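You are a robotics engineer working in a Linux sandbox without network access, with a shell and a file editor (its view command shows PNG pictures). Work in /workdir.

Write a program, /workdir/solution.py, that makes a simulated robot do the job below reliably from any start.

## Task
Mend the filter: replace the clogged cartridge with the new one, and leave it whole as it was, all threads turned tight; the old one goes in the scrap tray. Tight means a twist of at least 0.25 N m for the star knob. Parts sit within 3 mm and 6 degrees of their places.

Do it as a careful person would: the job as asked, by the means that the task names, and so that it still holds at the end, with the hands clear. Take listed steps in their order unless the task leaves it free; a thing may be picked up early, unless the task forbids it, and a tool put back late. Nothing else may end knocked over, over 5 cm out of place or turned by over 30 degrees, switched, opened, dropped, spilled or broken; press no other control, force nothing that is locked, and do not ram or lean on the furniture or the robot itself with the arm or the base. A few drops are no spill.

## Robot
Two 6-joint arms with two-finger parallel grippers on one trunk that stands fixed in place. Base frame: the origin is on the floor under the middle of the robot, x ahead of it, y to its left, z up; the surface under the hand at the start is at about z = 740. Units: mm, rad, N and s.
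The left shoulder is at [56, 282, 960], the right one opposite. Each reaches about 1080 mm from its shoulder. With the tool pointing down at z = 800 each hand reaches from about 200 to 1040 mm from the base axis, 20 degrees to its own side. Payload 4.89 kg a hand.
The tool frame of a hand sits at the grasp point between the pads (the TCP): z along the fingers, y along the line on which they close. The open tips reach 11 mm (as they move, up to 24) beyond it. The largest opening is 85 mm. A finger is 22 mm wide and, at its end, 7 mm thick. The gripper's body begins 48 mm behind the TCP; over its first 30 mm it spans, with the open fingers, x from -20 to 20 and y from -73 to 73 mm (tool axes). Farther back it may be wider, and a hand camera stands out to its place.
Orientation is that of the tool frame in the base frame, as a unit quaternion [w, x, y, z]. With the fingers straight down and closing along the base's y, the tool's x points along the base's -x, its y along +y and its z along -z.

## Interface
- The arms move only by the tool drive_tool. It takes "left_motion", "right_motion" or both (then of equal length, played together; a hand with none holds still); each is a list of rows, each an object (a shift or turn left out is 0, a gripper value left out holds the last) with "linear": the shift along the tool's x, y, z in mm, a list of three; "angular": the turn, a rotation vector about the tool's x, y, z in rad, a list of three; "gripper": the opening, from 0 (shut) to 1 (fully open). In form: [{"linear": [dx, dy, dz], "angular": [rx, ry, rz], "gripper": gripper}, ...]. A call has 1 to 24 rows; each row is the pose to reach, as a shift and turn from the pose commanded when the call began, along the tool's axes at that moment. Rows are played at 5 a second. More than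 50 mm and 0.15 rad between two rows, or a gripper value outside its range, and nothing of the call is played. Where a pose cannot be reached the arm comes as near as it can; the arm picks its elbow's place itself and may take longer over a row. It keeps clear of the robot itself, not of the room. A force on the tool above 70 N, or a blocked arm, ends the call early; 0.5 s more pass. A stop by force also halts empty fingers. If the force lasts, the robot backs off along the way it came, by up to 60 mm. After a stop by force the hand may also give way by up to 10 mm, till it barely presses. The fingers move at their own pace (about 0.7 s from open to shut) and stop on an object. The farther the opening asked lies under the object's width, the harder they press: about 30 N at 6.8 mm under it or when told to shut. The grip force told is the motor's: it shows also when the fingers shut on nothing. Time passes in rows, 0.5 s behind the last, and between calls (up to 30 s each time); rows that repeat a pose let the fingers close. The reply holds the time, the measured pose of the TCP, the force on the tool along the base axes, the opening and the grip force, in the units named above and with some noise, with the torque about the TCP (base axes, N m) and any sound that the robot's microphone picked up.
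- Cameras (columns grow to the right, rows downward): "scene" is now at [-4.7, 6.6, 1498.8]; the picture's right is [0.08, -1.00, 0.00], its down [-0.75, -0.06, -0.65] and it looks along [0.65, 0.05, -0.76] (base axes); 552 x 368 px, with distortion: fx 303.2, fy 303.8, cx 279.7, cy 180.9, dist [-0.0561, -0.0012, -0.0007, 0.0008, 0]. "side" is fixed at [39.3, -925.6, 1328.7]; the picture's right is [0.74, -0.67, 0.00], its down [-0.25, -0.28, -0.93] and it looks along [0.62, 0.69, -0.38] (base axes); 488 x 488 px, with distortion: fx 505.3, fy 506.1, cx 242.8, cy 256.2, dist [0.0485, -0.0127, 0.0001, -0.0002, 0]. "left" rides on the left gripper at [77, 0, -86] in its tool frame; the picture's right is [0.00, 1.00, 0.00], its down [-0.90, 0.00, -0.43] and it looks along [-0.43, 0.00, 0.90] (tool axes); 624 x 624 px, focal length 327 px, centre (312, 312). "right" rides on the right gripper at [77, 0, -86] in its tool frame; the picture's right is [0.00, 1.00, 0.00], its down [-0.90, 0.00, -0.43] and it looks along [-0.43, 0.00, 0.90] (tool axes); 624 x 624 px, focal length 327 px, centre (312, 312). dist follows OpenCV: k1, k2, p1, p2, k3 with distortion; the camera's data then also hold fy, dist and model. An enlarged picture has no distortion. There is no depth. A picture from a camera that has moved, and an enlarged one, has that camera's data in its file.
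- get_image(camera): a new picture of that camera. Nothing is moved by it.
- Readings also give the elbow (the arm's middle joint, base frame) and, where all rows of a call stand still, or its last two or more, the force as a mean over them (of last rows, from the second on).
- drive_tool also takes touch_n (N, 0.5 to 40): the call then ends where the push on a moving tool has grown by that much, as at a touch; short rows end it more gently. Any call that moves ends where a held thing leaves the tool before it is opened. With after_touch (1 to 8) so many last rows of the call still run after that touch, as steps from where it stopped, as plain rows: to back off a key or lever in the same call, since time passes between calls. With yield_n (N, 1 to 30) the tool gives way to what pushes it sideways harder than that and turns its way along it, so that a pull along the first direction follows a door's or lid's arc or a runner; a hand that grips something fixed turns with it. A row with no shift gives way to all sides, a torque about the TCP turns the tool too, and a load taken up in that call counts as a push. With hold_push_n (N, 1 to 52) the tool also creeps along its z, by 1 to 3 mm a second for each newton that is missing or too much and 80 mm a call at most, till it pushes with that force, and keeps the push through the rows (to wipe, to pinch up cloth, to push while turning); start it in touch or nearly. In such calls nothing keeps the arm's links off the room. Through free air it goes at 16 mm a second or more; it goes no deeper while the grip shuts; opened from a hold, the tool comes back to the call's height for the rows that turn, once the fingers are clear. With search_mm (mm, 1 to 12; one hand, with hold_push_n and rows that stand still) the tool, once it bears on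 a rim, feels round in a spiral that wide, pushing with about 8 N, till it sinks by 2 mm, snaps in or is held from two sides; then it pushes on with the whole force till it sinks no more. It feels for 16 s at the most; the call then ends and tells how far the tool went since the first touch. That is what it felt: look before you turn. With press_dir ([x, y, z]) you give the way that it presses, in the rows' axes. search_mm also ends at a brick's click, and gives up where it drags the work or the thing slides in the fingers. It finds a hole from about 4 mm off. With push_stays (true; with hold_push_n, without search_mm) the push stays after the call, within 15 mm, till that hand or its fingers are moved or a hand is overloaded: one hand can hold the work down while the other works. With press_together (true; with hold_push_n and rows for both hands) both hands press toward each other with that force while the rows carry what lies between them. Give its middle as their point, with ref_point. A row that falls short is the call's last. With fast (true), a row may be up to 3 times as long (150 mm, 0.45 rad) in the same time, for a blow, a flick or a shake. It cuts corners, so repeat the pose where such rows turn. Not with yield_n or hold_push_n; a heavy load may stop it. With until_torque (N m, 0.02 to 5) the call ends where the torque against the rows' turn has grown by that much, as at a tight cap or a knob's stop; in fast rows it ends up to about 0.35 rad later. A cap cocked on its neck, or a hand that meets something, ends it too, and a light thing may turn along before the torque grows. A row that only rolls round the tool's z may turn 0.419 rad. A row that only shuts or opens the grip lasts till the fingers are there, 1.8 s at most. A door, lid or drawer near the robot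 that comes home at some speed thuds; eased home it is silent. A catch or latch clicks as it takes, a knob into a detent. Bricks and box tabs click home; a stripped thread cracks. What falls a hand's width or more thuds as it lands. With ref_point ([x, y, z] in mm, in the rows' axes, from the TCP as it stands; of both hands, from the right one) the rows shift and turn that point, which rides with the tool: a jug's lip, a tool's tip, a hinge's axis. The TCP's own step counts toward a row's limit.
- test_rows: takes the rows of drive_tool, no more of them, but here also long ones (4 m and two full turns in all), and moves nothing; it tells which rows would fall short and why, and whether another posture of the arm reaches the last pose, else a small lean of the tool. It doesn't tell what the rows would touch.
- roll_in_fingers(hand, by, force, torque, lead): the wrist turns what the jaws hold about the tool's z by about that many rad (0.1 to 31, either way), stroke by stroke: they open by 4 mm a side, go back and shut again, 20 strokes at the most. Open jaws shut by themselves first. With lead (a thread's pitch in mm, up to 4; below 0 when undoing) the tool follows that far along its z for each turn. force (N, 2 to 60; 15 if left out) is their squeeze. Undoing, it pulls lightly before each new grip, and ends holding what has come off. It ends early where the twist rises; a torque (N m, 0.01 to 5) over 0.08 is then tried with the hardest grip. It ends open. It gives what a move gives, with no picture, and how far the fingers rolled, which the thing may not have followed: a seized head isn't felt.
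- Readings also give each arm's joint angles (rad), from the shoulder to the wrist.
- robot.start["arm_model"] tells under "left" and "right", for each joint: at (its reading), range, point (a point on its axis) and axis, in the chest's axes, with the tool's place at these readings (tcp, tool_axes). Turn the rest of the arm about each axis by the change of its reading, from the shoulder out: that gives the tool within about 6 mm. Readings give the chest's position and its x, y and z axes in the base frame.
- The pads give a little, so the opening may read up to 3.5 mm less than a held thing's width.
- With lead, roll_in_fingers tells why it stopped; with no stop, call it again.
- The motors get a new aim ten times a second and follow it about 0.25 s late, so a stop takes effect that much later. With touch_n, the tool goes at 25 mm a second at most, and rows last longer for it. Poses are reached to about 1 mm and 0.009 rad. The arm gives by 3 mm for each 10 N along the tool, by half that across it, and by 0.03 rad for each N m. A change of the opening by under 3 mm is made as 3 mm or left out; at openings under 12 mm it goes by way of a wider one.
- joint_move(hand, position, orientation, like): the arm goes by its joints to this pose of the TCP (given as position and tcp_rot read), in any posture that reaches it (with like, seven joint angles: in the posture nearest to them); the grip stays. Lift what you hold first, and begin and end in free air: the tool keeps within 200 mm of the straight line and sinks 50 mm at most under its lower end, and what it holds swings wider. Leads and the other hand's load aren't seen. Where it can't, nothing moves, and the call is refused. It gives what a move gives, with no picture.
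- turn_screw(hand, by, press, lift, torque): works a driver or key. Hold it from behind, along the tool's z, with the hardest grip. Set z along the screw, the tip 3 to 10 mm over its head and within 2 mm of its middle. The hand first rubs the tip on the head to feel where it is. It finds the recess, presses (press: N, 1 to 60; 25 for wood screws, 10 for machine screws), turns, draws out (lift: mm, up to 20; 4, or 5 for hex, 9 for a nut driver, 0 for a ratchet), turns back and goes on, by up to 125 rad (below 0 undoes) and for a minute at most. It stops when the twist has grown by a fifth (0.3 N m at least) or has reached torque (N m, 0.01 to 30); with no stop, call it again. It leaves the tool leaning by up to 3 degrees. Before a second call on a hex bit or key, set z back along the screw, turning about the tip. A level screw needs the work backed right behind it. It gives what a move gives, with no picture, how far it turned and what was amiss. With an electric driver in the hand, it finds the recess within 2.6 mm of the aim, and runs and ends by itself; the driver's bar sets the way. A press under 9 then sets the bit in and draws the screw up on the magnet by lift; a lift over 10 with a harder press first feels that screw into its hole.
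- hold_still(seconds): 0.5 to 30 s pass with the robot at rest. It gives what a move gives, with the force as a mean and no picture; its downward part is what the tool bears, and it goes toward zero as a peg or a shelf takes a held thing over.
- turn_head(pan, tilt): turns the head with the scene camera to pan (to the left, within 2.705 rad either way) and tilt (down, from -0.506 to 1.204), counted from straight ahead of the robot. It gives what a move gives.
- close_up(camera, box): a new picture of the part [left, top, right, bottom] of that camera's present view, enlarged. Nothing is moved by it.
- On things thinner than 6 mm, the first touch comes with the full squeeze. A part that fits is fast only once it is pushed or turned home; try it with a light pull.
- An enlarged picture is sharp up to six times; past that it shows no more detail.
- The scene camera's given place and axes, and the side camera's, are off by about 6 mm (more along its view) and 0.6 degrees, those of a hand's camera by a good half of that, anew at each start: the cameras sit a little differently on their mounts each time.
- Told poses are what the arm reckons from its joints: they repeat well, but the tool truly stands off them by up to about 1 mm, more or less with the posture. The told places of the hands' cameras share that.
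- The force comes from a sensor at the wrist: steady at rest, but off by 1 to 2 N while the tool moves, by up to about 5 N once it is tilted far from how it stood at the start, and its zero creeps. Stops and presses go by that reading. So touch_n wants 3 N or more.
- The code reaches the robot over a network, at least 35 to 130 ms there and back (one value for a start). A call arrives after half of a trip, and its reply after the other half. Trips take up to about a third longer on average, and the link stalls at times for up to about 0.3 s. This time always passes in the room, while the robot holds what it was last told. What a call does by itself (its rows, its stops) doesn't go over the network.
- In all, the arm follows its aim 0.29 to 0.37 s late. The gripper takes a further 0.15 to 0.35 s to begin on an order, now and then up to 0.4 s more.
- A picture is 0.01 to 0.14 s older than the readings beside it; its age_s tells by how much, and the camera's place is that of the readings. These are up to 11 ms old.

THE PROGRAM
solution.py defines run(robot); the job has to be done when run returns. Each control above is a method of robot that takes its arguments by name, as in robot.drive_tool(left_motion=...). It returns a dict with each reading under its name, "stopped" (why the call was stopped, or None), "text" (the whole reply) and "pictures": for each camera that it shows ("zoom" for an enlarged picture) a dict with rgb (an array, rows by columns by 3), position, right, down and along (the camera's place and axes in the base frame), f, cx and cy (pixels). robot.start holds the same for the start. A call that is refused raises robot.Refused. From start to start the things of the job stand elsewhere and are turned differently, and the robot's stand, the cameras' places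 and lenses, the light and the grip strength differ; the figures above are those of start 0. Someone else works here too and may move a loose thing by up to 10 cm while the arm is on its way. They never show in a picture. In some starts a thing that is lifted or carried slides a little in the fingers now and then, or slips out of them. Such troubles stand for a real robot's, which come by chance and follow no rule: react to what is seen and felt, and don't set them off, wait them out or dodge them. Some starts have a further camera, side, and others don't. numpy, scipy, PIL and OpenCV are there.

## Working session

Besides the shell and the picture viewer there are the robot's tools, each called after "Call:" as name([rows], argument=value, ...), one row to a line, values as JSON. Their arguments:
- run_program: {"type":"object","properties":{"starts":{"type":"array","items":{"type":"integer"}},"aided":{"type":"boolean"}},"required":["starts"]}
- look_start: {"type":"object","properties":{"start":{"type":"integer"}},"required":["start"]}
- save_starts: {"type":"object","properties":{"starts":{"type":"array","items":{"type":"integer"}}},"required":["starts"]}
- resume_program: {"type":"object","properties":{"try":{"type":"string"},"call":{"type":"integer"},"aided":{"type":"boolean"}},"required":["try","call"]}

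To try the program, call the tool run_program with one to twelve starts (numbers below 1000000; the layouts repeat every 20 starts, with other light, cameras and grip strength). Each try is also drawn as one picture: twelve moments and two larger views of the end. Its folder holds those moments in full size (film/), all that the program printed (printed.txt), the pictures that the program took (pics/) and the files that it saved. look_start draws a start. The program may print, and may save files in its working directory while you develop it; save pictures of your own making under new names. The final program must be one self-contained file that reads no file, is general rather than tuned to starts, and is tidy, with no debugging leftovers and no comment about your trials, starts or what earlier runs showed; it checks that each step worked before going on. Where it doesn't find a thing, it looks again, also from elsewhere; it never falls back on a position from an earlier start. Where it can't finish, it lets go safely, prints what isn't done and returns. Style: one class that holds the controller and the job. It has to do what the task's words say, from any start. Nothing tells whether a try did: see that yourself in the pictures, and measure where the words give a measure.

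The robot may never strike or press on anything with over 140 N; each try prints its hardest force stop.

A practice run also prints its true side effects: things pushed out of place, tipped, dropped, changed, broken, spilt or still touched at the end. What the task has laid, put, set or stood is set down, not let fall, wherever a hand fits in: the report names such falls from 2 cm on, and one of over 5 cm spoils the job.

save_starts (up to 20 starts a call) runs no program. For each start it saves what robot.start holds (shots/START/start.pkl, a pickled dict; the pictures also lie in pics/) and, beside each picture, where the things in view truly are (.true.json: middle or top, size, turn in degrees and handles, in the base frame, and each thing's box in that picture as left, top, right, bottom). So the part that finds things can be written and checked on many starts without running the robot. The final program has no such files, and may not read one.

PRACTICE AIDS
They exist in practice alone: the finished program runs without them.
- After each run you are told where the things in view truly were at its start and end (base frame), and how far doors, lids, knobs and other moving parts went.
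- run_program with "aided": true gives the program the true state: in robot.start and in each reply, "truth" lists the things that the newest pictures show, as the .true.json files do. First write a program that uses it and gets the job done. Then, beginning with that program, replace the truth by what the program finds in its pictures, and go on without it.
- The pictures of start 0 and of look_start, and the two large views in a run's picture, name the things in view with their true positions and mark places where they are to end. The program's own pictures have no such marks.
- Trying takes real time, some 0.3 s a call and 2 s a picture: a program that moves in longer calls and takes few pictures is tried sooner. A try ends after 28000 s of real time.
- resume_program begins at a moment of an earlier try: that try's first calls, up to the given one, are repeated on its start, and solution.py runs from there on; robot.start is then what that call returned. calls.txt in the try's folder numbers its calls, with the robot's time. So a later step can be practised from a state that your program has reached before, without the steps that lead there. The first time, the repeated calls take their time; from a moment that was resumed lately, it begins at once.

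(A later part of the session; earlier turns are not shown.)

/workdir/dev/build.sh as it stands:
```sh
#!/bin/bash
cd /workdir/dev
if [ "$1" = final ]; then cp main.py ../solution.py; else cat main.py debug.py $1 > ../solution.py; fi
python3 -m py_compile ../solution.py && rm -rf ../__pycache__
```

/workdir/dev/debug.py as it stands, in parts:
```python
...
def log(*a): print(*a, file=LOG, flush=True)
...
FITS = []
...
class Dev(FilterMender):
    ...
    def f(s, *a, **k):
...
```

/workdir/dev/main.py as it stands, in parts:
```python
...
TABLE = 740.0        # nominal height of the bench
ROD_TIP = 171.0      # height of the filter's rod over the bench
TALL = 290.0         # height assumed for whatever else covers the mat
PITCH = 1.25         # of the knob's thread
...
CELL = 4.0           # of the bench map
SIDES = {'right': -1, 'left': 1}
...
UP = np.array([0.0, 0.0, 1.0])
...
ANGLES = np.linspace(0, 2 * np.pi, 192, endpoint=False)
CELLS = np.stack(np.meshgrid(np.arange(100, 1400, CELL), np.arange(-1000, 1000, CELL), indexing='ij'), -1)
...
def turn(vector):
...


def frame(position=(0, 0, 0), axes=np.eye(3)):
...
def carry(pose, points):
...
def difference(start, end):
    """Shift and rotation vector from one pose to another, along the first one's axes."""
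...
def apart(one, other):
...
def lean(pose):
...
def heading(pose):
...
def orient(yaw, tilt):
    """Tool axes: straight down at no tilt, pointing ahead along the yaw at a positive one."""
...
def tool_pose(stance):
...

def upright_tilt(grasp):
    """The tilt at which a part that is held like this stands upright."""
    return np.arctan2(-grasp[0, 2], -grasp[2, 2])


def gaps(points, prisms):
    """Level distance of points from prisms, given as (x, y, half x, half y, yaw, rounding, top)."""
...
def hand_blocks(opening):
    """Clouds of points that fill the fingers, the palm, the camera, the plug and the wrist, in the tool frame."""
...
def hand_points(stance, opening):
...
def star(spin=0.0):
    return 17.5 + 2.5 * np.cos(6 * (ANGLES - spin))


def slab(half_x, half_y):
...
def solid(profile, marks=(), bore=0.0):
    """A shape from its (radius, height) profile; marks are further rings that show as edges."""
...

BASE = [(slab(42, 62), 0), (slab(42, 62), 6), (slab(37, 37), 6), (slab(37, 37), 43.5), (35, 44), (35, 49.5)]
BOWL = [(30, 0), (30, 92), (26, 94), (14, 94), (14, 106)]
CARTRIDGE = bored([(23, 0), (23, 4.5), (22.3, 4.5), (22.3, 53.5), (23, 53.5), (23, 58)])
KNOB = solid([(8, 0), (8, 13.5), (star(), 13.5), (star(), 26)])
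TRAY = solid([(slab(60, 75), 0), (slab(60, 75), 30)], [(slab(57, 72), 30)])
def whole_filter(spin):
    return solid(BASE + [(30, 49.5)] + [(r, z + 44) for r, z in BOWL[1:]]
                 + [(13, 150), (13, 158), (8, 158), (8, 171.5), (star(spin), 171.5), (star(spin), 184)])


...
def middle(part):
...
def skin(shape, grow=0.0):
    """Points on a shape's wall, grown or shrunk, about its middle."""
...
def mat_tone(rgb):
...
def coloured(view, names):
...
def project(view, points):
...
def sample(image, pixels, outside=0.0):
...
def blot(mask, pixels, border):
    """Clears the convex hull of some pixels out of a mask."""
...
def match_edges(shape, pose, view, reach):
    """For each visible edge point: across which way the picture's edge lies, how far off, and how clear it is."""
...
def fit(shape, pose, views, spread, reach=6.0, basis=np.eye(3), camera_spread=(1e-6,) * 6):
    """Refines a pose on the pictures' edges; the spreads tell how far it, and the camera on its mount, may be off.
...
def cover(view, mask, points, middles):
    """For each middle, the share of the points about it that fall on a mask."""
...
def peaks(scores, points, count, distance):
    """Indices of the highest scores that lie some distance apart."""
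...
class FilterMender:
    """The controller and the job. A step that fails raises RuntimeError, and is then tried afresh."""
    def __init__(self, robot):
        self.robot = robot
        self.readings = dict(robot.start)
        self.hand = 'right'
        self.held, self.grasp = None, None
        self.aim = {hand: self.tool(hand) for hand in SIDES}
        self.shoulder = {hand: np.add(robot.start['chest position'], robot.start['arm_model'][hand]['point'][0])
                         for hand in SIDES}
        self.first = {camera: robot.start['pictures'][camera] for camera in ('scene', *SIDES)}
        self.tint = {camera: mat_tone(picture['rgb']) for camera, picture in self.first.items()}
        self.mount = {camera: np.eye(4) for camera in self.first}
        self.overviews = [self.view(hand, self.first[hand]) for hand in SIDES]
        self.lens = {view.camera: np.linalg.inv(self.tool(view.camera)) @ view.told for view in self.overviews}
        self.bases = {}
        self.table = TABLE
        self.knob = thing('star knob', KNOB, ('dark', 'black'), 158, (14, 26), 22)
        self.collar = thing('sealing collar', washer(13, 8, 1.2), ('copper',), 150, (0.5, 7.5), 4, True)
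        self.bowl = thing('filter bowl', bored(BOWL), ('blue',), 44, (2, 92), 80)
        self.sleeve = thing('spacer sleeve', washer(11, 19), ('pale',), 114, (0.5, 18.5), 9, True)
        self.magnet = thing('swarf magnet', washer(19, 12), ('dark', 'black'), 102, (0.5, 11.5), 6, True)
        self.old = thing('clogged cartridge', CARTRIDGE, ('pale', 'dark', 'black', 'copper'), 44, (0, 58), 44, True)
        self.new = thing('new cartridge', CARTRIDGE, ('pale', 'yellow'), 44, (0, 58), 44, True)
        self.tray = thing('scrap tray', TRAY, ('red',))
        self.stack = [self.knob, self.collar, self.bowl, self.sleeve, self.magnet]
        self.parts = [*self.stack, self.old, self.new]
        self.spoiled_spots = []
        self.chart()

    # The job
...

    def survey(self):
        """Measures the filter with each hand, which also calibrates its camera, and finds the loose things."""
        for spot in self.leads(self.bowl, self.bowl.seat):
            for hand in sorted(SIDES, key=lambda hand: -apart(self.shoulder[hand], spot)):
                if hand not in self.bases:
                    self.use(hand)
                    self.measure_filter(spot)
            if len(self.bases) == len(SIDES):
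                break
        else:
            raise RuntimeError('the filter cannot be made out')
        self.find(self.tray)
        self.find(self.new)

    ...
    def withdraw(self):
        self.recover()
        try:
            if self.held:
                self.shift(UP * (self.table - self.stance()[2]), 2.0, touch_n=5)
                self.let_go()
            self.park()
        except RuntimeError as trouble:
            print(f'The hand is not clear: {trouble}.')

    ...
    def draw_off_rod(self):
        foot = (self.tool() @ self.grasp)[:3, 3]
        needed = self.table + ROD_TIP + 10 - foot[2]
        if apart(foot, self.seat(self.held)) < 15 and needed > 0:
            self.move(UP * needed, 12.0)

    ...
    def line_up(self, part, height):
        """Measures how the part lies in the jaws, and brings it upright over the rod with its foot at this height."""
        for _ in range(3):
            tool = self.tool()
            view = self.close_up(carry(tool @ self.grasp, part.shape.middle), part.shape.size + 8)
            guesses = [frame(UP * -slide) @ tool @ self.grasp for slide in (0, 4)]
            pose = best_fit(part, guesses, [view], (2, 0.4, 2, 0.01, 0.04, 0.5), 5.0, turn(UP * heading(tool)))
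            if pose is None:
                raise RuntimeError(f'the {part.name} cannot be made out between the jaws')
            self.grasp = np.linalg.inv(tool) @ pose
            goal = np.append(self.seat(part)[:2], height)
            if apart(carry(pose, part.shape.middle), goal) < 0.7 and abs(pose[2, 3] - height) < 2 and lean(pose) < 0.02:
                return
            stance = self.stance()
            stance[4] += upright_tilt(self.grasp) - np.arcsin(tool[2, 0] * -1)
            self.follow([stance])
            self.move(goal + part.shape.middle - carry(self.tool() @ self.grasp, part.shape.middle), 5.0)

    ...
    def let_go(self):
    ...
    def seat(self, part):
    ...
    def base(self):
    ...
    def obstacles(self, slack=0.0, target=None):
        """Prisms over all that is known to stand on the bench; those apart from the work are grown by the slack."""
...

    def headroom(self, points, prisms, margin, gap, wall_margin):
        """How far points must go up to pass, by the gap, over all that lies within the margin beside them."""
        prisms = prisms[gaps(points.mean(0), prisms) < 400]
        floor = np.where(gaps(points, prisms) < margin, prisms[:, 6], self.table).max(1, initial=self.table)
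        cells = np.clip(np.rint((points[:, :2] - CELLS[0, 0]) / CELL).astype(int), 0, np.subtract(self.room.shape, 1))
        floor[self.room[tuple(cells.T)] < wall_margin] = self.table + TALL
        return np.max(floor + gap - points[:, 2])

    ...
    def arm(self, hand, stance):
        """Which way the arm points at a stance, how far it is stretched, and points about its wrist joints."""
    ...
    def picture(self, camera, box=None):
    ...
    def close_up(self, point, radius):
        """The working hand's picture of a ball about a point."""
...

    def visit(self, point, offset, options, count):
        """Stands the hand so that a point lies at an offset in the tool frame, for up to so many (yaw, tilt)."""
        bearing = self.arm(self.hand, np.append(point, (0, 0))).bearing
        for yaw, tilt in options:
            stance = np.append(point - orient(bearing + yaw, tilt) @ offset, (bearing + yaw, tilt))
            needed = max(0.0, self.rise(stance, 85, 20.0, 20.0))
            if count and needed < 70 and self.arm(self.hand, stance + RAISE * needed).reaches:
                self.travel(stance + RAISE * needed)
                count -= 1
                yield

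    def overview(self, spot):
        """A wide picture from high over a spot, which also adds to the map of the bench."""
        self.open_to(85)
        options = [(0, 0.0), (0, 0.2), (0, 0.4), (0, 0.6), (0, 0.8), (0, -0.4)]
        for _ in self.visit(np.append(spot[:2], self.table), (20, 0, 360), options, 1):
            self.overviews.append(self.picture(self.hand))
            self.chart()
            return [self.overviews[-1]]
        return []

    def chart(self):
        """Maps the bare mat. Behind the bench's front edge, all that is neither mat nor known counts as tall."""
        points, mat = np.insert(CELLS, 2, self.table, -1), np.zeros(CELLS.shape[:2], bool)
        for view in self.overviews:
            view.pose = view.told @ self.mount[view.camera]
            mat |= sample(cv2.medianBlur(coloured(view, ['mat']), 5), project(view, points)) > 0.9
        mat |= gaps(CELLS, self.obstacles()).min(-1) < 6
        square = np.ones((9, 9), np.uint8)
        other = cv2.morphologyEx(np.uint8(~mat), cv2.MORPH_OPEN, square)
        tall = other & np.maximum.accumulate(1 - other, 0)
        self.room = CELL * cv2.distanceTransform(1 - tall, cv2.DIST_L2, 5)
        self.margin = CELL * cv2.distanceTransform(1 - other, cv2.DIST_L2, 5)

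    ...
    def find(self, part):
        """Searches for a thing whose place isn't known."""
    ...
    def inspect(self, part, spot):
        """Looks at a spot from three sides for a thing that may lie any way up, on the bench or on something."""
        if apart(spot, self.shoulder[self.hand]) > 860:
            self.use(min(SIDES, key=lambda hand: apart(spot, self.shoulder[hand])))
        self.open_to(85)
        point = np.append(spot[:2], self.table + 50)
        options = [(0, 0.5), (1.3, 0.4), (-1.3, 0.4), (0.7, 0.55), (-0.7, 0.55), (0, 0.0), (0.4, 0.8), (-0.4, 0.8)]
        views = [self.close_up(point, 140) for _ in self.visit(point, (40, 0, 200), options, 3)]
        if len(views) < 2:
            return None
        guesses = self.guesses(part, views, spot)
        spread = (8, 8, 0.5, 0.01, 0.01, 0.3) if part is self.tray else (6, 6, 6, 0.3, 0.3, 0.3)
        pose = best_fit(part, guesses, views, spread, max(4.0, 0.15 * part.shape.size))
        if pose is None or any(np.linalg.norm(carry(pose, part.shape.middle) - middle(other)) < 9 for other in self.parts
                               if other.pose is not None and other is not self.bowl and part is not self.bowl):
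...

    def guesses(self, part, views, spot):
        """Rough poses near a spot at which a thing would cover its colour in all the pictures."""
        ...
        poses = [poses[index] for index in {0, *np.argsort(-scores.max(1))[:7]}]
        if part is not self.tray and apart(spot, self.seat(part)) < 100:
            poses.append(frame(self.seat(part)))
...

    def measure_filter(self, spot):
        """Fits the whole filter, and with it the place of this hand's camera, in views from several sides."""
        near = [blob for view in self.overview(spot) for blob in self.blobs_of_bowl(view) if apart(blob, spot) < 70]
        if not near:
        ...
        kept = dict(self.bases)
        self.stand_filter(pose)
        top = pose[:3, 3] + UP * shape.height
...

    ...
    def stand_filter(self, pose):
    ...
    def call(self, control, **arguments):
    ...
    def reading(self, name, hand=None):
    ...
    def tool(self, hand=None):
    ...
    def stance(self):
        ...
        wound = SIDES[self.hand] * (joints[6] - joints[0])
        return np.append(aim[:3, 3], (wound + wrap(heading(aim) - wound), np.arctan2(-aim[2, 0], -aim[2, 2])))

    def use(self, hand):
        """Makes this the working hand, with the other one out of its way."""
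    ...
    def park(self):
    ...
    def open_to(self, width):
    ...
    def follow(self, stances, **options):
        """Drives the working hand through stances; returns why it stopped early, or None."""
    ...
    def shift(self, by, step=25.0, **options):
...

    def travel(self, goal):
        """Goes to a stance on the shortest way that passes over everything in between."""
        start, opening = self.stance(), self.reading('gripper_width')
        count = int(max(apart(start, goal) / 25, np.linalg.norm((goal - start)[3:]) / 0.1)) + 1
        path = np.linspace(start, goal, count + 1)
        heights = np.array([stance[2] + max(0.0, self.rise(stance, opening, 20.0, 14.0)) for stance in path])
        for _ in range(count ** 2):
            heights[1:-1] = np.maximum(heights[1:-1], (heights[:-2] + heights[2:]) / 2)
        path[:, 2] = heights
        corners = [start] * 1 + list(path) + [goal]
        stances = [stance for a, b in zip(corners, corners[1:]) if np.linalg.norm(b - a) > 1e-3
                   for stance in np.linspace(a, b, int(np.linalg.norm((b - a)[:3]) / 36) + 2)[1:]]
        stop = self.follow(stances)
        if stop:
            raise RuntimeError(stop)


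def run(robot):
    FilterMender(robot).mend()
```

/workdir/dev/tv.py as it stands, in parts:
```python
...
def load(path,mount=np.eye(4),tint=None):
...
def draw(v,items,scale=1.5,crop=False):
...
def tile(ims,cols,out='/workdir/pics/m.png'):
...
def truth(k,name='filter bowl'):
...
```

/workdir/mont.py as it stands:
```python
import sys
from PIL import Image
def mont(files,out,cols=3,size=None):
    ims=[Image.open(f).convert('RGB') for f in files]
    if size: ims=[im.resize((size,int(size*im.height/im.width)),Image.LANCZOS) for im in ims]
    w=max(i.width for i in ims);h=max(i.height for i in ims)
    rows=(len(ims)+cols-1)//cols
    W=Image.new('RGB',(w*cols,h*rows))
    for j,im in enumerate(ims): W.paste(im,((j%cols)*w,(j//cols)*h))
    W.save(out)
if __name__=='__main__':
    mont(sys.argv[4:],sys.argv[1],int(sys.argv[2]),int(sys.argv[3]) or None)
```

View /workdir/pics/m.png

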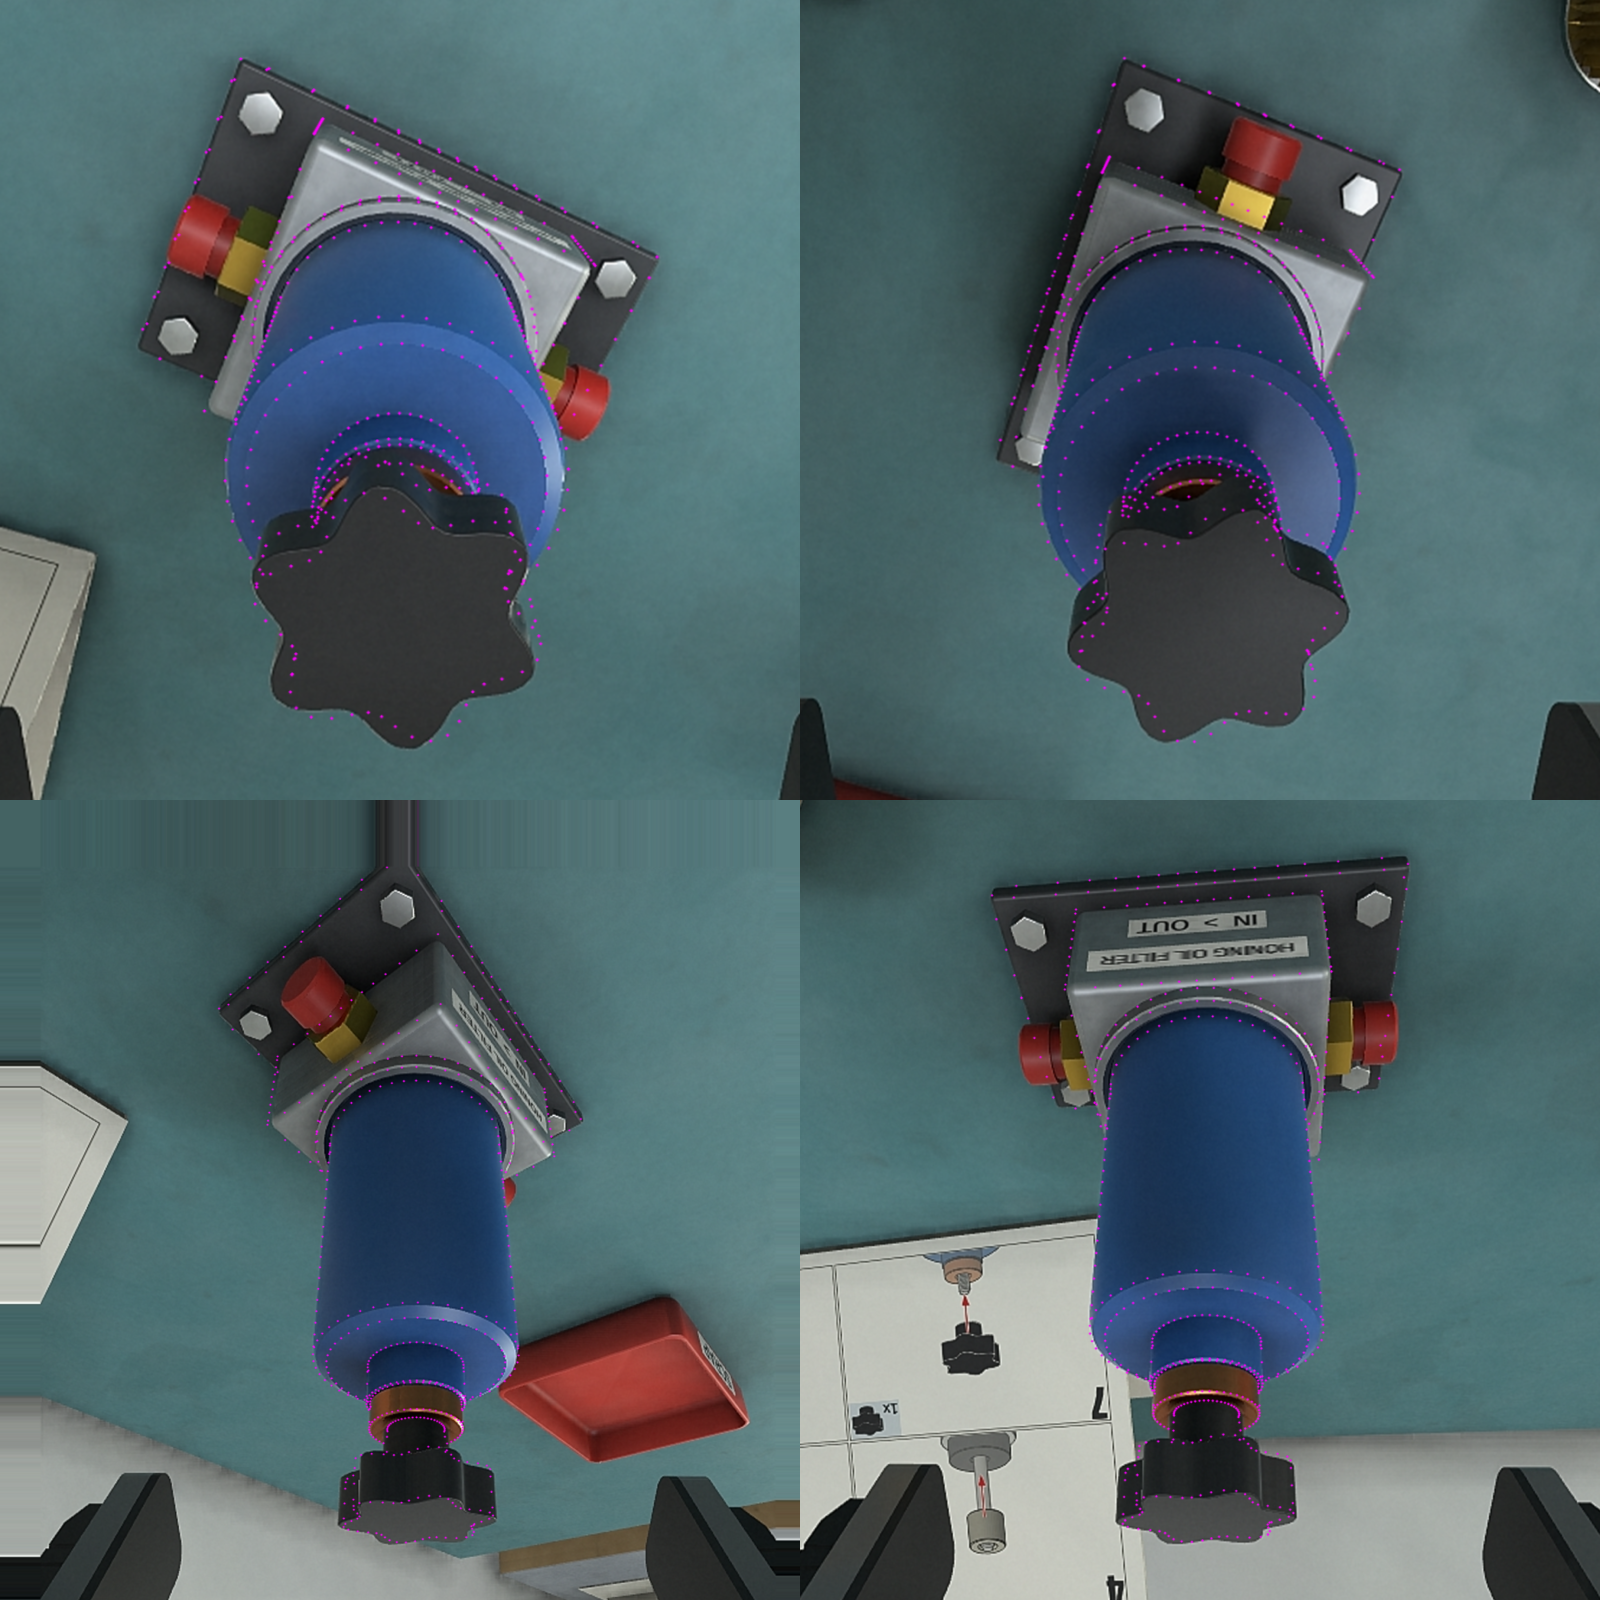

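```bash
cd /workdir/dev; nproc; cat > t9.py <<'E'
from tv import *
import pickle
from multiprocessing import Pool
cv2.setNumThreads(1)
P0=dict(px=42,py=62,pt=6,bx=37,by=37,bh=43.5,rr=35,rh=49.5,s1=92,s2=26,s3=94,nr=14,cr=13,hr=8,hz=171.5,kz=184,sm=17.5,sa=2.5,s12=0.0,br=30)
def model(P,spin):
    g=Record(**P); a=ANGLES-spin; st=g.sm+g.sa*np.cos(6*a)+g.s12*np.cos(12*a)
    return solid([(slab(g.px,g.py),0),(slab(g.px,g.py),g.pt),(slab(g.bx,g.by),g.pt),(slab(g.bx,g.by),g.bh),(g.rr,g.bh),(g.rr,g.rh),(g.br,g.rh),(g.br,44+g.s1),(g.s2,44+g.s3),(g.nr,44+g.s3),(g.nr,150),(g.cr,150),(g.cr,158),(g.hr,158),(g.hr,g.hz),(st,g.hz),(st,g.kz)])
SETS=[]
for k in (1,2,3,5,7,13,16,18,19):
    F=sorted(glob.glob(f'../runs/016_start{k}/pics/*zoom.png'))
    for a in (2,8): SETS.append((k,[load(f) for f in F[a:a+5]]))
def first(i):
    k,V=SETS[i]; c=truth(k)
    r=[(*fit(model(P0,s),frame((*c[:2],740)),V,(6,6,.7,.002,.002,.2),9.,camera_spread=(4,4,4,.007,.007,.007)),s) for s in np.arange(6)*np.pi/18]
    return max(r,key=lambda x:x[1])
def refit(a):
    i,P,(p,e,m,s)=a; k,V=SETS[i]; c=truth(k)
    r=[(*fit(model(P,t),frame((*c[:2],740)),V,(6,6,.7,.002,.002,.2),9.,camera_spread=(4,4,4,.007,.007,.007)),t) for t in (s,s-.03,s+.03)]
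    return max(r,key=lambda x:x[1])
def score(a):
    P,S=a; tot=0
    for (k,V),(p,e,m,s) in zip(SETS,S):
        sh=model(P,s)
        for v in V:
            v.pose=v.told@m; tot+=match_edges(sh,p,v,0.6)[3].mean(); v.pose=v.told
    return tot/len(SETS)/5
def show(S):
    for (k,V),(p,e,m,s) in zip(SETS,S): print(k,p[:3,3]-[*truth(k)[:2],740],'yaw %.3f e %.2f spin %.2f'%(heading(p),e,s),difference(np.eye(4),m)*[1,1,1,1e3,1e3,1e3])
if __name__=='__main__':
  with Pool() as pool:
    S=pool.map(first,range(len(SETS))); show(S); P=dict(P0)
    for it,st in enumerate((1.0,0.5,0.3,0.3)):
        for n in P:
            if n in('br',): continue
            C=[{**P,n:P[n]+d*st*(0.3 if n in('s12','sa','sm') else 1)} for d in (-2,-1,0,1,2)]
            sc=pool.map(score,[(c,S) for c in C]); P=C[int(np.argmax(sc))]
        print(it,max(sc),{a:round(b,2) for a,b in P.items()},flush=True)
        S=pool.map(refit,[(i,P,S[i]) for i in range(len(S))])
    show(S); pickle.dump((P,S),open('/tmp/model.pkl','wb'))
E
OMP_NUM_THREADS=1 OPENBLAS_NUM_THREADS=1 timeout 570 python3 t9.py
```

```text
2
1 [ 0.79 -1.37  0.67] yaw -0.002 e 0.60 spin 0.52 [-2.3   1.34 -5.27  1.16  1.86 -5.63]
1 [-0.34 -1.71  0.39] yaw -0.003 e 0.58 spin 0.52 [ 4.64  0.16  2.24  0.95 -2.65  5.6 ]
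2 [-0.3   0.11  0.41] yaw 0.005 e 0.57 spin 0.52 [-5.24  2.97 -2.32  2.27  6.34 -0.37]
2 [-0.37  1.72  1.01] yaw 0.004 e 0.55 spin 0.52 [-4.42  0.08 -5.51  0.48 -0.37 -5.89]
3 [-0.59  0.74  0.22] yaw -0.003 e 0.60 spin 0.52 [ 0.55  0.97 -3.69 -3.64 -0.77  2.35]
3 [0.09 1.16 0.87] yaw -0.003 e 0.58 spin 0.52 [ 1.49 -0.35 -1.37  0.77 -2.08  2.93]
5 [ 0.86 -0.42  0.21] yaw -0.003 e 0.57 spin 0.52 [-1.25  2.16 -2.25  4.38 -6.87  9.46]
5 [ 0.7  -0.59  0.16] yaw -0.000 e 0.53 spin 0.52 [-1.71  1.59  0.91  1.28  2.23 -6.67]
7 [ 0.48 -1.65  1.03] yaw -0.004 e 0.60 spin 0.52 [ 2.6   2.27 -3.91 -1.29 -3.4   7.33]
7 [ 1.15 -0.94  0.36] yaw 0.002 e 0.57 spin 0.52 [-0.28  1.36  2.78 -2.26  4.14  1.09]
13 [ 1.26 -0.23  0.92] yaw -0.003 e 0.61 spin 0.52 [ 0.72 -1.59  1.15  0.15  3.61  0.43]
13 [ 1.29 -0.12  1.07] yaw 0.001 e 0.56 spin 0.52 [-2.23  0.86  7.38  3.77 -5.32  4.13]
16 [0.33 1.21 0.35] yaw -0.003 e 0.59 spin 0.52 [-0.85  3.02 -8.25  4.08 -5.4   6.76]
16 [-0.61  0.62 -0.05] yaw 0.002 e 0.60 spin 0.52 [ 1.29 -3.9  -3.7   0.74 -4.83 -1.85]
18 [1.4  0.81 1.5 ] yaw -0.005 e 0.58 spin 0.52 [ 1.32  1.44  1.99  0.65 -6.54 -0.96]
18 [0.24 0.94 0.28] yaw -0.003 e 0.56 spin 0.52 [ 2.23  0.82 -2.55  6.13  1.85  7.48]
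19 [-1.52 -1.22  1.18] yaw -0.001 e 0.60 spin 0.52 [ 1.63  2.17 -3.42  2.23  2.04  0.41]
19 [-1.36  1.47  0.35] yaw -0.005 e 0.54 spin 0.52 [ 0.99  0.45  2.41  1.59 -2.38  6.97]
0 0.613010135566023 {'px': 42.0, 'py': 62.0, 'pt': 7.0, 'bx': 37.0, 'by': 37.0, 'bh': 43.5, 'rr': 35.0, 'rh': 49.5, 's1': 90.0, 's2': 26.0, 's3': 94.0, 'nr': 14.0, 'cr': 13.0, 'hr': 8.0, 'hz': 171.5, 'kz': 184.0, 'sm': 17.8, 'sa': 2.5, 's12': 0.0, 'br': 30}
1 0.6343545897920247 {'px': 42.0, 'py': 62.0, 'pt': 7.0, 'bx': 36.5, 'by': 37.0, 'bh': 43.0, 'rr': 35.0, 'rh': 49.5, 's1': 89.5, 's2': 26.0, 's3': 94.0, 'nr': 14.0, 'cr': 13.0, 'hr': 8.5, 'hz': 171.5, 'kz': 184.0, 'sm': 17.95, 'sa': 2.5, 's12': 0.0, 'br': 30}
```

```bash
cd /workdir/dev; cp main.py main_v1.py; python3 - <<'E'
import re
s=open('main.py').read()
def rep(a,b,n=1):
    global s
    assert s.count(a)>=1,a
    if n==1: assert s.count(a)==1,(a,s.count(a))
    s=s.replace(a,b)
def method(name,text):
    global s
    m=re.search(r'    def %s\(self.*?(?=\n    def |\n    # |\n\ndef run)'%name,s,re.S); assert m,name
    s=s[:m.start()]+text.strip('\n')+'\n'+s[m.end():] if text else s[:m.start()]+s[m.end()+1:]
rep("TALL = 290.0 ","LOOSE = 106.0        # height of the tallest loose part\nTALL = 290.0 ")
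rep('''def upright_tilt(grasp):
    """The tilt at which a part that is held like this stands upright."""
    return np.arctan2(-grasp[0, 2], -grasp[2, 2])
''','''def tilt_of(tool):
    return np.arctan2(-tool[2, 0], -tool[2, 2])


def upright_tilt(grasp):
    """The tilt at which a part that is held like this stands upright."""
    return tilt_of(np.linalg.inv(grasp))
''')
rep("17.5 + 2.5 * np.cos","17.8 + 2.3 * np.cos")
rep("BASE = [(slab(42, 62), 0), (slab(42, 62), 6), (slab(37, 37), 6), (slab(37, 37), 43.5), (35, 44), (35, 49.5)]",
    "BASE = [(slab(42, 62), 0), (slab(42, 62), 7), (slab(37, 37), 7), (slab(37, 37), 43), (35, 43), (35, 49.5)]")
rep("BOWL = [(30, 0), (30, 92),","BOWL = [(30, 0), (30, 90),")
rep("solid([(8, 0), (8, 13.5),","solid([(8.5, 0), (8.5, 13.5),")
rep('''    return solid(BASE + [(30, 49.5)] + [(r, z + 44) for r, z in BOWL[1:]]
                 + [(13, 150), (13, 158), (8, 158), (8, 171.5), (star(spin), 171.5), (star(spin), 184)])
''','''    """The filter as it stands; without the knob's head if its spin isn't known."""
    head = [] if spin is None else [(star(spin), 171.5), (star(spin), 184)]
    return solid(BASE + [(30, 49.5)] + [(r, z + 44) for r, z in BOWL[1:]]
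                 + [(13, 150), (13, 158), (8.5, 158), (8.5, 171.5)] + head)
''')
rep("44, (2, 92), 80)","44, (2, 90), 78)")
rep("        self.spoiled_spots = []\n","        self.spoiled_spots = []\n        self.explained = np.zeros(CELLS.shape[:2], bool)\n")
method('survey','''
    def survey(self):
        """Measures the filter with each hand, which also calibrates its camera, and finds the loose things."""
        if not self.bases:
            self.find(self.bowl)
        for hand in sorted(SIDES, key=lambda hand: hand != self.hand):
            if hand not in self.bases:
                self.use(hand)
                self.measure_filter()
        self.find(self.tray)
        self.find(self.new)
''')
rep('''        self.let_go()
        rest = stance[2] - tool_pose(stance)[2, 3] + (tool_pose(stance) @ self.grasp)[2, 3]
        part.pose[2, 3] = rest
''','''        self.let_go()
        part.pose[2, 3] = (tool_pose(stance) @ self.grasp)[2, 3]
''')
rep("upright_tilt(self.grasp) - np.arcsin(tool[2, 0] * -1)","upright_tilt(self.grasp) - tilt_of(tool)")
rep("np.arctan2(-aim[2, 0], -aim[2, 2])))","tilt_of(aim)))")
rep('''        foot = (self.tool() @ self.grasp)[:3, 3]
        needed = self.table + ROD_TIP + 10 - foot[2]
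        if apart(foot, self.seat(self.held)) < 15''','''        needed = self.table + ROD_TIP + 10 - self.foot()[2]
        if apart(self.foot(), self.seat(self.held)) < 15''')
method('visit','''
    def visit(self, point, offset, options, count):
        """Stands the hand with a point at an offset in the tool frame, or farther off, for up to so many (yaw, tilt)."""
        self.open_to(85)
        bearing = self.arm(self.hand, np.append(point, (0, 0))).bearing
        for yaw, tilt in options:
            stances = (np.append(point - orient(bearing + yaw, tilt) @ (offset + UP * back), (bearing + yaw, tilt))
                       for back in range(0, 200, 20))
            free = next((stance for stance in stances if self.rise(stance, 85, 20.0, 20.0) <= 0), None)
            if count and free is not None and self.arm(self.hand, free).reaches:
                self.travel(free)
                count -= 1
                yield
''')
rep('''of the bench."""
        self.open_to(85)
''','''of the bench."""
''')
rep("        mat |= gaps(CELLS, self.obstacles()).min(-1) < 6\n","        self.explained |= gaps(CELLS, self.obstacles()).min(-1) < 6\n")
rep("np.uint8(~mat), cv2","np.uint8(~(mat | self.explained)), cv2")
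method('blobs','''
    def blobs(self, part, view):
        """(Score, spot) where a picture shows a patch of a thing's colour and size that nothing known explains."""
        mask, mat = coloured(view, part.colours), coloured(view, ['mat'])
        known = [carry(other.pose, other.shape.rings) for other in [*self.parts, self.tray] if other.pose is not None]
        if self.bases:
            known.append(carry(self.base(), solid(BASE).rings))
        if view.camera in SIDES:
            known += [carry(view.told @ np.linalg.inv(self.lens[view.camera]), block) for block in hand_blocks(85)[:7]]
        for points in known:
            blot(mask, project(view, points), 3)
        middles = np.insert(CELLS, 2, self.table + part.shape.middle[2], -1)
        spots = middles[sample(cv2.blur(mask, (7, 7)), project(view, middles)) > 0.3][:30000]
        if not len(spots):
            return []
        shell = skin(part.shape, 0.4 * min(part.shape.radius, 30) + 2)
        scores = cover(view, mask, skin(part.shape, -2.0), spots) - cover(view, mask, shell, spots)
        scores *= np.minimum(cover(view, mat, shell, spots) / 0.6, 1)
        return [(scores[index], spots[index]) for index in peaks(scores - 0.1, spots, 3, 80.0)]
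''')
method('leads','''
    def lookouts(self, part):
        """Yields wide pictures in which to search for a thing, from ever more places."""
        yield from self.overviews[::-1] if part.last_seen is None else self.overview(part.last_seen)
        self.use(self.hand)
        self.park()
        self.call('turn_head', pan=0.0, tilt=0.8)
        yield self.picture('scene')
        for y, x in product((-450, -150, 150, 450), (500, 800)):
            self.use('left' if y > 0 else 'right')
            yield from self.overview((x, y))

    def leads(self, part):
        """Yields spots that are worth a close look for a thing: clear signs at once, faint ones at the end."""
        faint = []
        for number, view in enumerate(self.lookouts(part)):
            for score, spot in self.blobs(part, view):
                if score > 0.45:
                    yield spot
                else:
                    faint.append((score, spot))
            if number == 0 and part.last_seen is not None:
                yield part.last_seen
        yield from (other.pose[:3, 3] for other in [self.tray, *self.parts] if other.pose is not None)
        yield from (spot for _, spot in sorted(faint, key=lambda lead: -lead[0])[:6])
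''')
rep('''        self.open_to(85)
        point = np.append(spot[:2], self.table + 50)''','''        point = np.append(spot[:2], self.table + 50)''')
rep("if part is not self.tray and apart(spot, self.seat(part)) < 100:","if self.bases and part is not self.tray and apart(spot, self.seat(part)) < 100:")
method('measure_filter','''
    def measure_filter(self):
        """Fits the whole filter, and with it the place of this hand's camera, in views from several sides."""
        foot = np.append(middle(self.bowl)[:2], TABLE)
        self.overview(foot)
        if not self.bases:
            self.explained |= np.linalg.norm(CELLS - foot[:2], axis=-1) < 60
            self.knob.pose = frame(foot + UP * self.knob.seat)
            self.chart()
        above = [(0, 0.0), (1.5, 0.0), (-1.5, 0.0), (0.9, 0.3), (-0.9, 0.3), (0, 0.3), (0.5, 0.6), (-0.5, 0.6)]
        aside = [(0.5, 0.6), (-0.5, 0.6), (0, 0.6), (0, 0.8)]
        views = [self.close_up(foot + UP * 92, 105)
                 for offset, options, count in (((0, 0, 45), above, 3), ((-35, 0, 60), aside, 2))
                 for _ in self.visit(foot + UP * 184, offset, options, count)]
        if len(views) < 3:
            raise RuntimeError('the filter cannot be seen from enough sides')

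        def best(guesses, chosen):
            return max((fit(whole_filter(spin), guess, chosen, (6, 6, 0.7, 0.002, 0.002, 0.2), 9.0,
                            camera_spread=(4, 4, 4, 0.007, 0.007, 0.007)) for guess, spin in guesses),
                       key=lambda result: result[1])

        rough = best([(frame(foot, turn(UP * yaw)), None) for yaw in np.arange(-5, 5) * np.pi / 10], views[-2:])[0]
        start = frame(foot, rough[:3, :3])
        pose, edges, mount = best([(start, spin) for spin in np.arange(9) * np.pi / 27], views)
        if edges < 0.4:
            raise RuntimeError('the filter cannot be made out')
        self.mount[self.hand] = self.mount[self.hand] @ mount
        self.bases[self.hand] = frame(pose[:3, 3], turn(UP * heading(pose)))
        self.table = pose[2, 3]
        for part in [*self.stack, self.old]:
            part.pose = frame(self.seat(part))
        self.chart()
''')
method('blobs_of_bowl','')
method('stand_filter','')
method('travel','''
    def travel(self, goal):
        """Goes to a stance over all that stands, or may have been put, in between; comes down by touch."""
        start, opening = self.stance(), self.reading('gripper_width')
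        count = int(max(apart(start, goal) / 25, np.linalg.norm((goal - start)[3:]) / 0.1)) + 1
        path = np.linspace(start, goal, count + 1)
        floor = self.table + (LOOSE if count > 1 else 0.0)
        heights = np.array([stance[2] + max(0.0, self.rise(stance, opening, 20.0, 14.0, floor=floor)) for stance in path])
        for _ in range(count ** 2):
            heights[1:-1] = np.maximum(heights[1:-1], (heights[:-2] + heights[2:]) / 2)
        path[:, 2] = heights
        stop = self.follow([stance for a, b in zip([start, *path], path) if np.linalg.norm(b - a) > 1e-3
                            for stance in np.linspace(a, b, int(np.linalg.norm((b - a)[:3]) / 36) + 2)[1:]])
        if not stop and heights[-1] > goal[2] + 1:
            stop = self.shift(UP * (goal[2] - heights[-1]), 10.0, touch_n=8)
        if stop:
            raise RuntimeError(stop)
''')
method('headroom','')
method('rise','''
    def rise(self, stance, opening, margin, gap, prisms=None, hand=None, floor=None):
        """How far a stance must go up for the hand and its load to pass, by the gap, over all within the margin."""
        points = [hand_points(stance, opening), self.arm(hand or self.hand, stance).points]
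        if self.held and prisms is None:
            shape = self.held.shape
            load = np.vstack([skin(shape), skin(shape, -2) * [0.3, 0.3, 1]]) + shape.middle
            points.append(carry(tool_pose(stance) @ self.grasp, load))
        points, prisms = np.vstack(points), self.obstacles() if prisms is None else prisms
        prisms = prisms[gaps(points.mean(0), prisms) < 400]
        tops = np.where(gaps(points, prisms) < margin, prisms[:, 6], 0).max(1, initial=floor or self.table)
        cells = np.clip(np.rint((points[:, :2] - CELLS[0, 0]) / CELL).astype(int), 0, np.subtract(self.room.shape, 1))
        tops[self.room[tuple(cells.T)] < 4 + margin / 3] = self.table + TALL
        return np.max(tops + gap - points[:, 2])
''')
open('main.py','w').write(s)
d=open('debug.py').read()
d=re.sub(r"    def stand_filter.*?'n', s.n\)\n",'''    def measure_filter(s):
        super().measure_filter(); T = s.truth.get('filter bowl'); pose = s.bases[s.hand]
        log('  filter', s.hand, pose[:3, 3], 'yaw %.3f' % heading(pose), 'err', pose[:2, 3] - T['centre'][:2] if T else '', 'edges %.2f' % max(f[1] for f in FITS[-9:]), 'mount', difference(np.eye(4), s.mount[s.hand]) * [1, 1, 1, 1e3, 1e3, 1e3], 'n', s.n)
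    def blobs(s, part, view):
        r = super().blobs(part, view); log('   blobs', part.name, view.camera, *['%.2f(%d,%d)' % (a, b[0], b[1]) for a, b in r]); return r
''',d,flags=re.S)
open('debug.py','w').write(d)
E
./build.sh
```

```text
(no output)
```

Call:
run_program(starts=[9], aided=true)

```text
start 9: the program ran to its end; ended at 819 s after 349 calls; force stops 0; side effects: none; picture: runs/017_start9/film.png
truly, at the start (base frame, mm): new cartridge middle [651.0, -167.0, 769.0], turned 59.0 degrees; filter bowl middle [640.0, -50.0, 837.0], turned -90.0 degrees; sealing collar middle [640.0, -50.0, 894.0], turned -90.0 degrees; star knob middle [640.0, -50.0, 911.0], turned -90.0 degrees; scrap top [670.0, 230.0, 744.0], turned -90.0 degrees; leaflet middle [872.0, -338.0, 873.0], turned -93.0 degrees; scrap tray middle [670.0, 230.0, 755.0], turned -90.0 degrees
truly, at the end (base frame, mm): new cartridge middle [651.0, -167.0, 769.0], turned 59.0 degrees; filter bowl middle [640.0, -50.0, 837.0], turned -90.0 degrees; sealing collar middle [640.0, -50.0, 894.0], turned -90.0 degrees; star knob middle [640.0, -50.0, 911.0], turned -90.0 degrees; scrap top [670.0, 230.0, 744.0], turned -90.0 degrees
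Stopped: the filter bowl cannot be found. Not done: find the filter, the tray and the new cartridge; take off the star knob; take off the sealing collar; take off the filter bowl; take off the spacer sleeve; take off the swarf magnet; put the clogged cartridge in the scrap tray; fit the new cartridge; fit the swarf magnet; fit the spacer sleeve; fit the filter bowl; fit the sealing collar; fit the star knob.
```

```bash
cd /workdir; head -30 runs/017_start9/log.txt | cut -c1-200; python3 mont.py pics/m.png 4 400 $(ls runs/017_start9/pics/*zoom.png | head -4)
```

```text
 find filter bowl t 0.0 n 0 right
   blobs filter bowl left 0.23(656,-68) 0.17(824,540) 0.12(688,540)
   blobs filter bowl right 0.28(680,0) 0.14(816,-628)
   blobs filter bowl scene 0.35(712,-52) 0.20(772,556) 0.10(548,564)
   blobs filter bowl right 0.20(796,-652) 0.16(412,-656) 0.10(672,-656)
   blobs filter bowl right 0.18(892,-652) 0.16(784,-468)
   blobs filter bowl right 0.25(668,-32)
   blobs filter bowl right 0.18(656,-44)
   blobs filter bowl left 0.17(652,-32)
   blobs filter bowl left 0.18(624,-72)
   blobs filter bowl left 0.12(732,576) 0.11(348,576)
   blobs filter bowl left 0.16(836,560)
 inspect filter bowl [712. -52. 793.] t 47.8 n 22 left
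    fit filter bowl 3 NONE edges 0.25 fill 0.81 [641.89 -41.44 794.94] lean 2.608 err [  1.89   8.56 -42.06] tilt 0 n 29 cpu 0.9
 inspect filter bowl [680.   0. 793.] t 63.7 n 29 left
    fit filter bowl 3 NONE edges 0.29 fill 0.81 [640.8  -43.18 795.53] lean 2.571 err [  0.8    6.82 -41.47] tilt 0 n 36 cpu 1.0
 inspect filter bowl [668. -32. 793.] t 80.3 n 36 left
    fit filter bowl 3 NONE edges 0.26 fill 0.79 [647.49 -53.76 797.7 ] lean 2.568 err [  7.49  -3.76 -39.3 ] tilt 0 n 43 cpu 0.9
 inspect filter bowl [656. -68. 793.] t 97.1 n 43 left
    fit filter bowl 3 NONE edges 0.25 fill 0.81 [648.31 -52.71 795.65] lean 2.575 err [  8.31  -2.71 -41.35] tilt 0 n 50 cpu 0.9
 inspect filter bowl [772. 556. 793.] t 114.0 n 50 left
    fit filter bowl 3 NONE edges 0.23 fill 0.37 [768.48 622.91 746.38] lean 1.608 err [128.48 672.91 -90.62] tilt 0 n 57 cpu 0.8
 inspect filter bowl [ 796. -652.  793.] t 132.3 n 57 left
    fit filter bowl 3 NONE edges 0.31 fill 0.33 [ 841.08 -705.23  753.5 ] lean 1.558 err [ 201.08 -655.23  -83.5 ] tilt 0 n 65 cpu 1.0
  FAIL find the filter bowl cannot be found n 65
 recover t 151.9 n 65 right
 find filter bowl t 155.6 n 66 right
   blobs filter bowl left 0.16(836,560)
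   blobs filter bowl left 0.12(732,576) 0.11(348,576)
   blobs filter bowl left 0.18(624,-72)
```

View /workdir/pics/m.png

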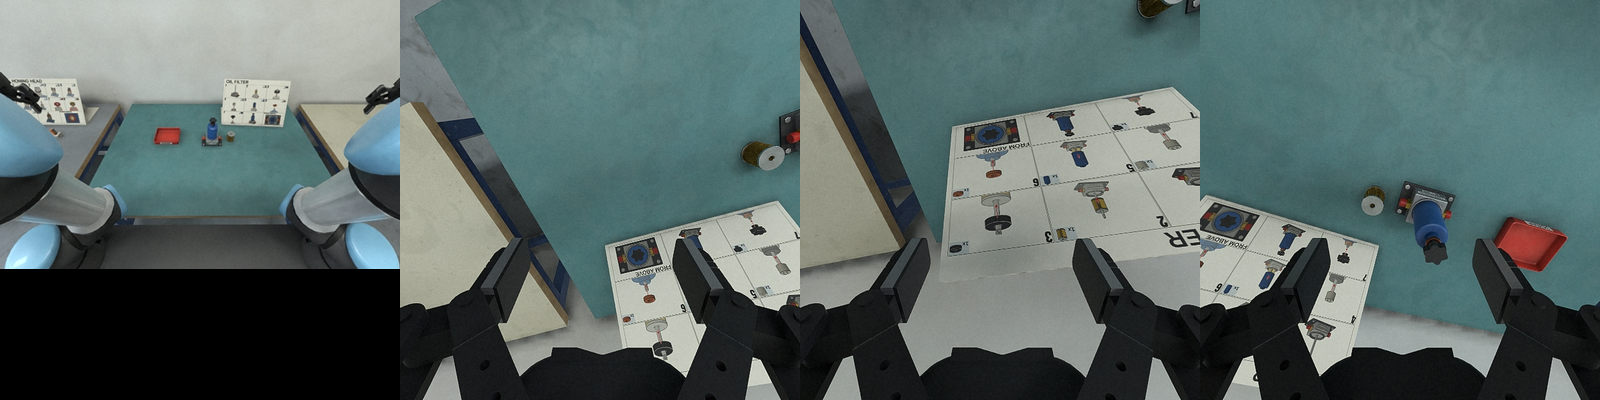

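```bash
cd /workdir/dev; cat >> tv.py <<'E'
import pickle
def mender(k):
    st=pickle.load(open(f'/workdir/shots/{k%20}/start.pkl','rb'))
    return FilterMender(Record(start=st))
def pics(run): return sorted(glob.glob(f'/workdir/runs/{run}/pics/*zoom.png'))
def tint(run,cam): return mat_tone(np.array(Image.open(f'/workdir/runs/{run}/pics/000_{cam}.png').convert('RGB')))
def masked(v,names):
    im=v.rgb.copy(); k=coloured(v,names)>0.5; im[k]=im[k]//2+np.uint8([127,127,0]); return im
E
cat > t10.py <<'E'
from tv import *
m=mender(9); R='017_start9'; F=pics(R)[9:12]; print(F)
V=[load(f,tint=tint(R,'left')) for f in F]
G=m.guesses(m.bowl,V,np.array([712,-52,793.]))
for g in G: print(carry(g,m.bowl.shape.middle),lean(g))
tp=frame((640,-50,784))
print(fit(m.bowl.shape,tp,V,(6,6,6,.3,.3,.3),9)[:2])
tile([masked(v,['blue']) for v in V]+[draw(v,[(m.bowl.shape,tp)],1) for v in V],3)
E
python3 t10.py
```

```text
['/workdir/runs/017_start9/pics/031_zoom.png', '/workdir/runs/017_start9/pics/033_zoom.png', '/workdir/runs/017_start9/pics/037_zoom.png']
[636.36 -48.47 798.81] 0.0
[636.36 -48.47 774.45] 3.141592653589793
[636.36 -54.56 804.9 ] 2.6
[636.36 -54.56 768.36] 0.5000000000000001
[642.45 -42.38 798.81] 2.6
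[642.45 -42.38 804.9 ] 2.6000000000000005
[636.36 -54.56 798.81] 0.5000000000000001
(array([[  0.97,  -0.23,   0.01, 637.08],
       [  0.23,   0.97,  -0.01, -48.89],
       [ -0.01,   0.01,   1.  , 778.57],
       [  0.  ,   0.  ,   0.  ,   1.  ]]), np.float64(0.32465794042045376))
```

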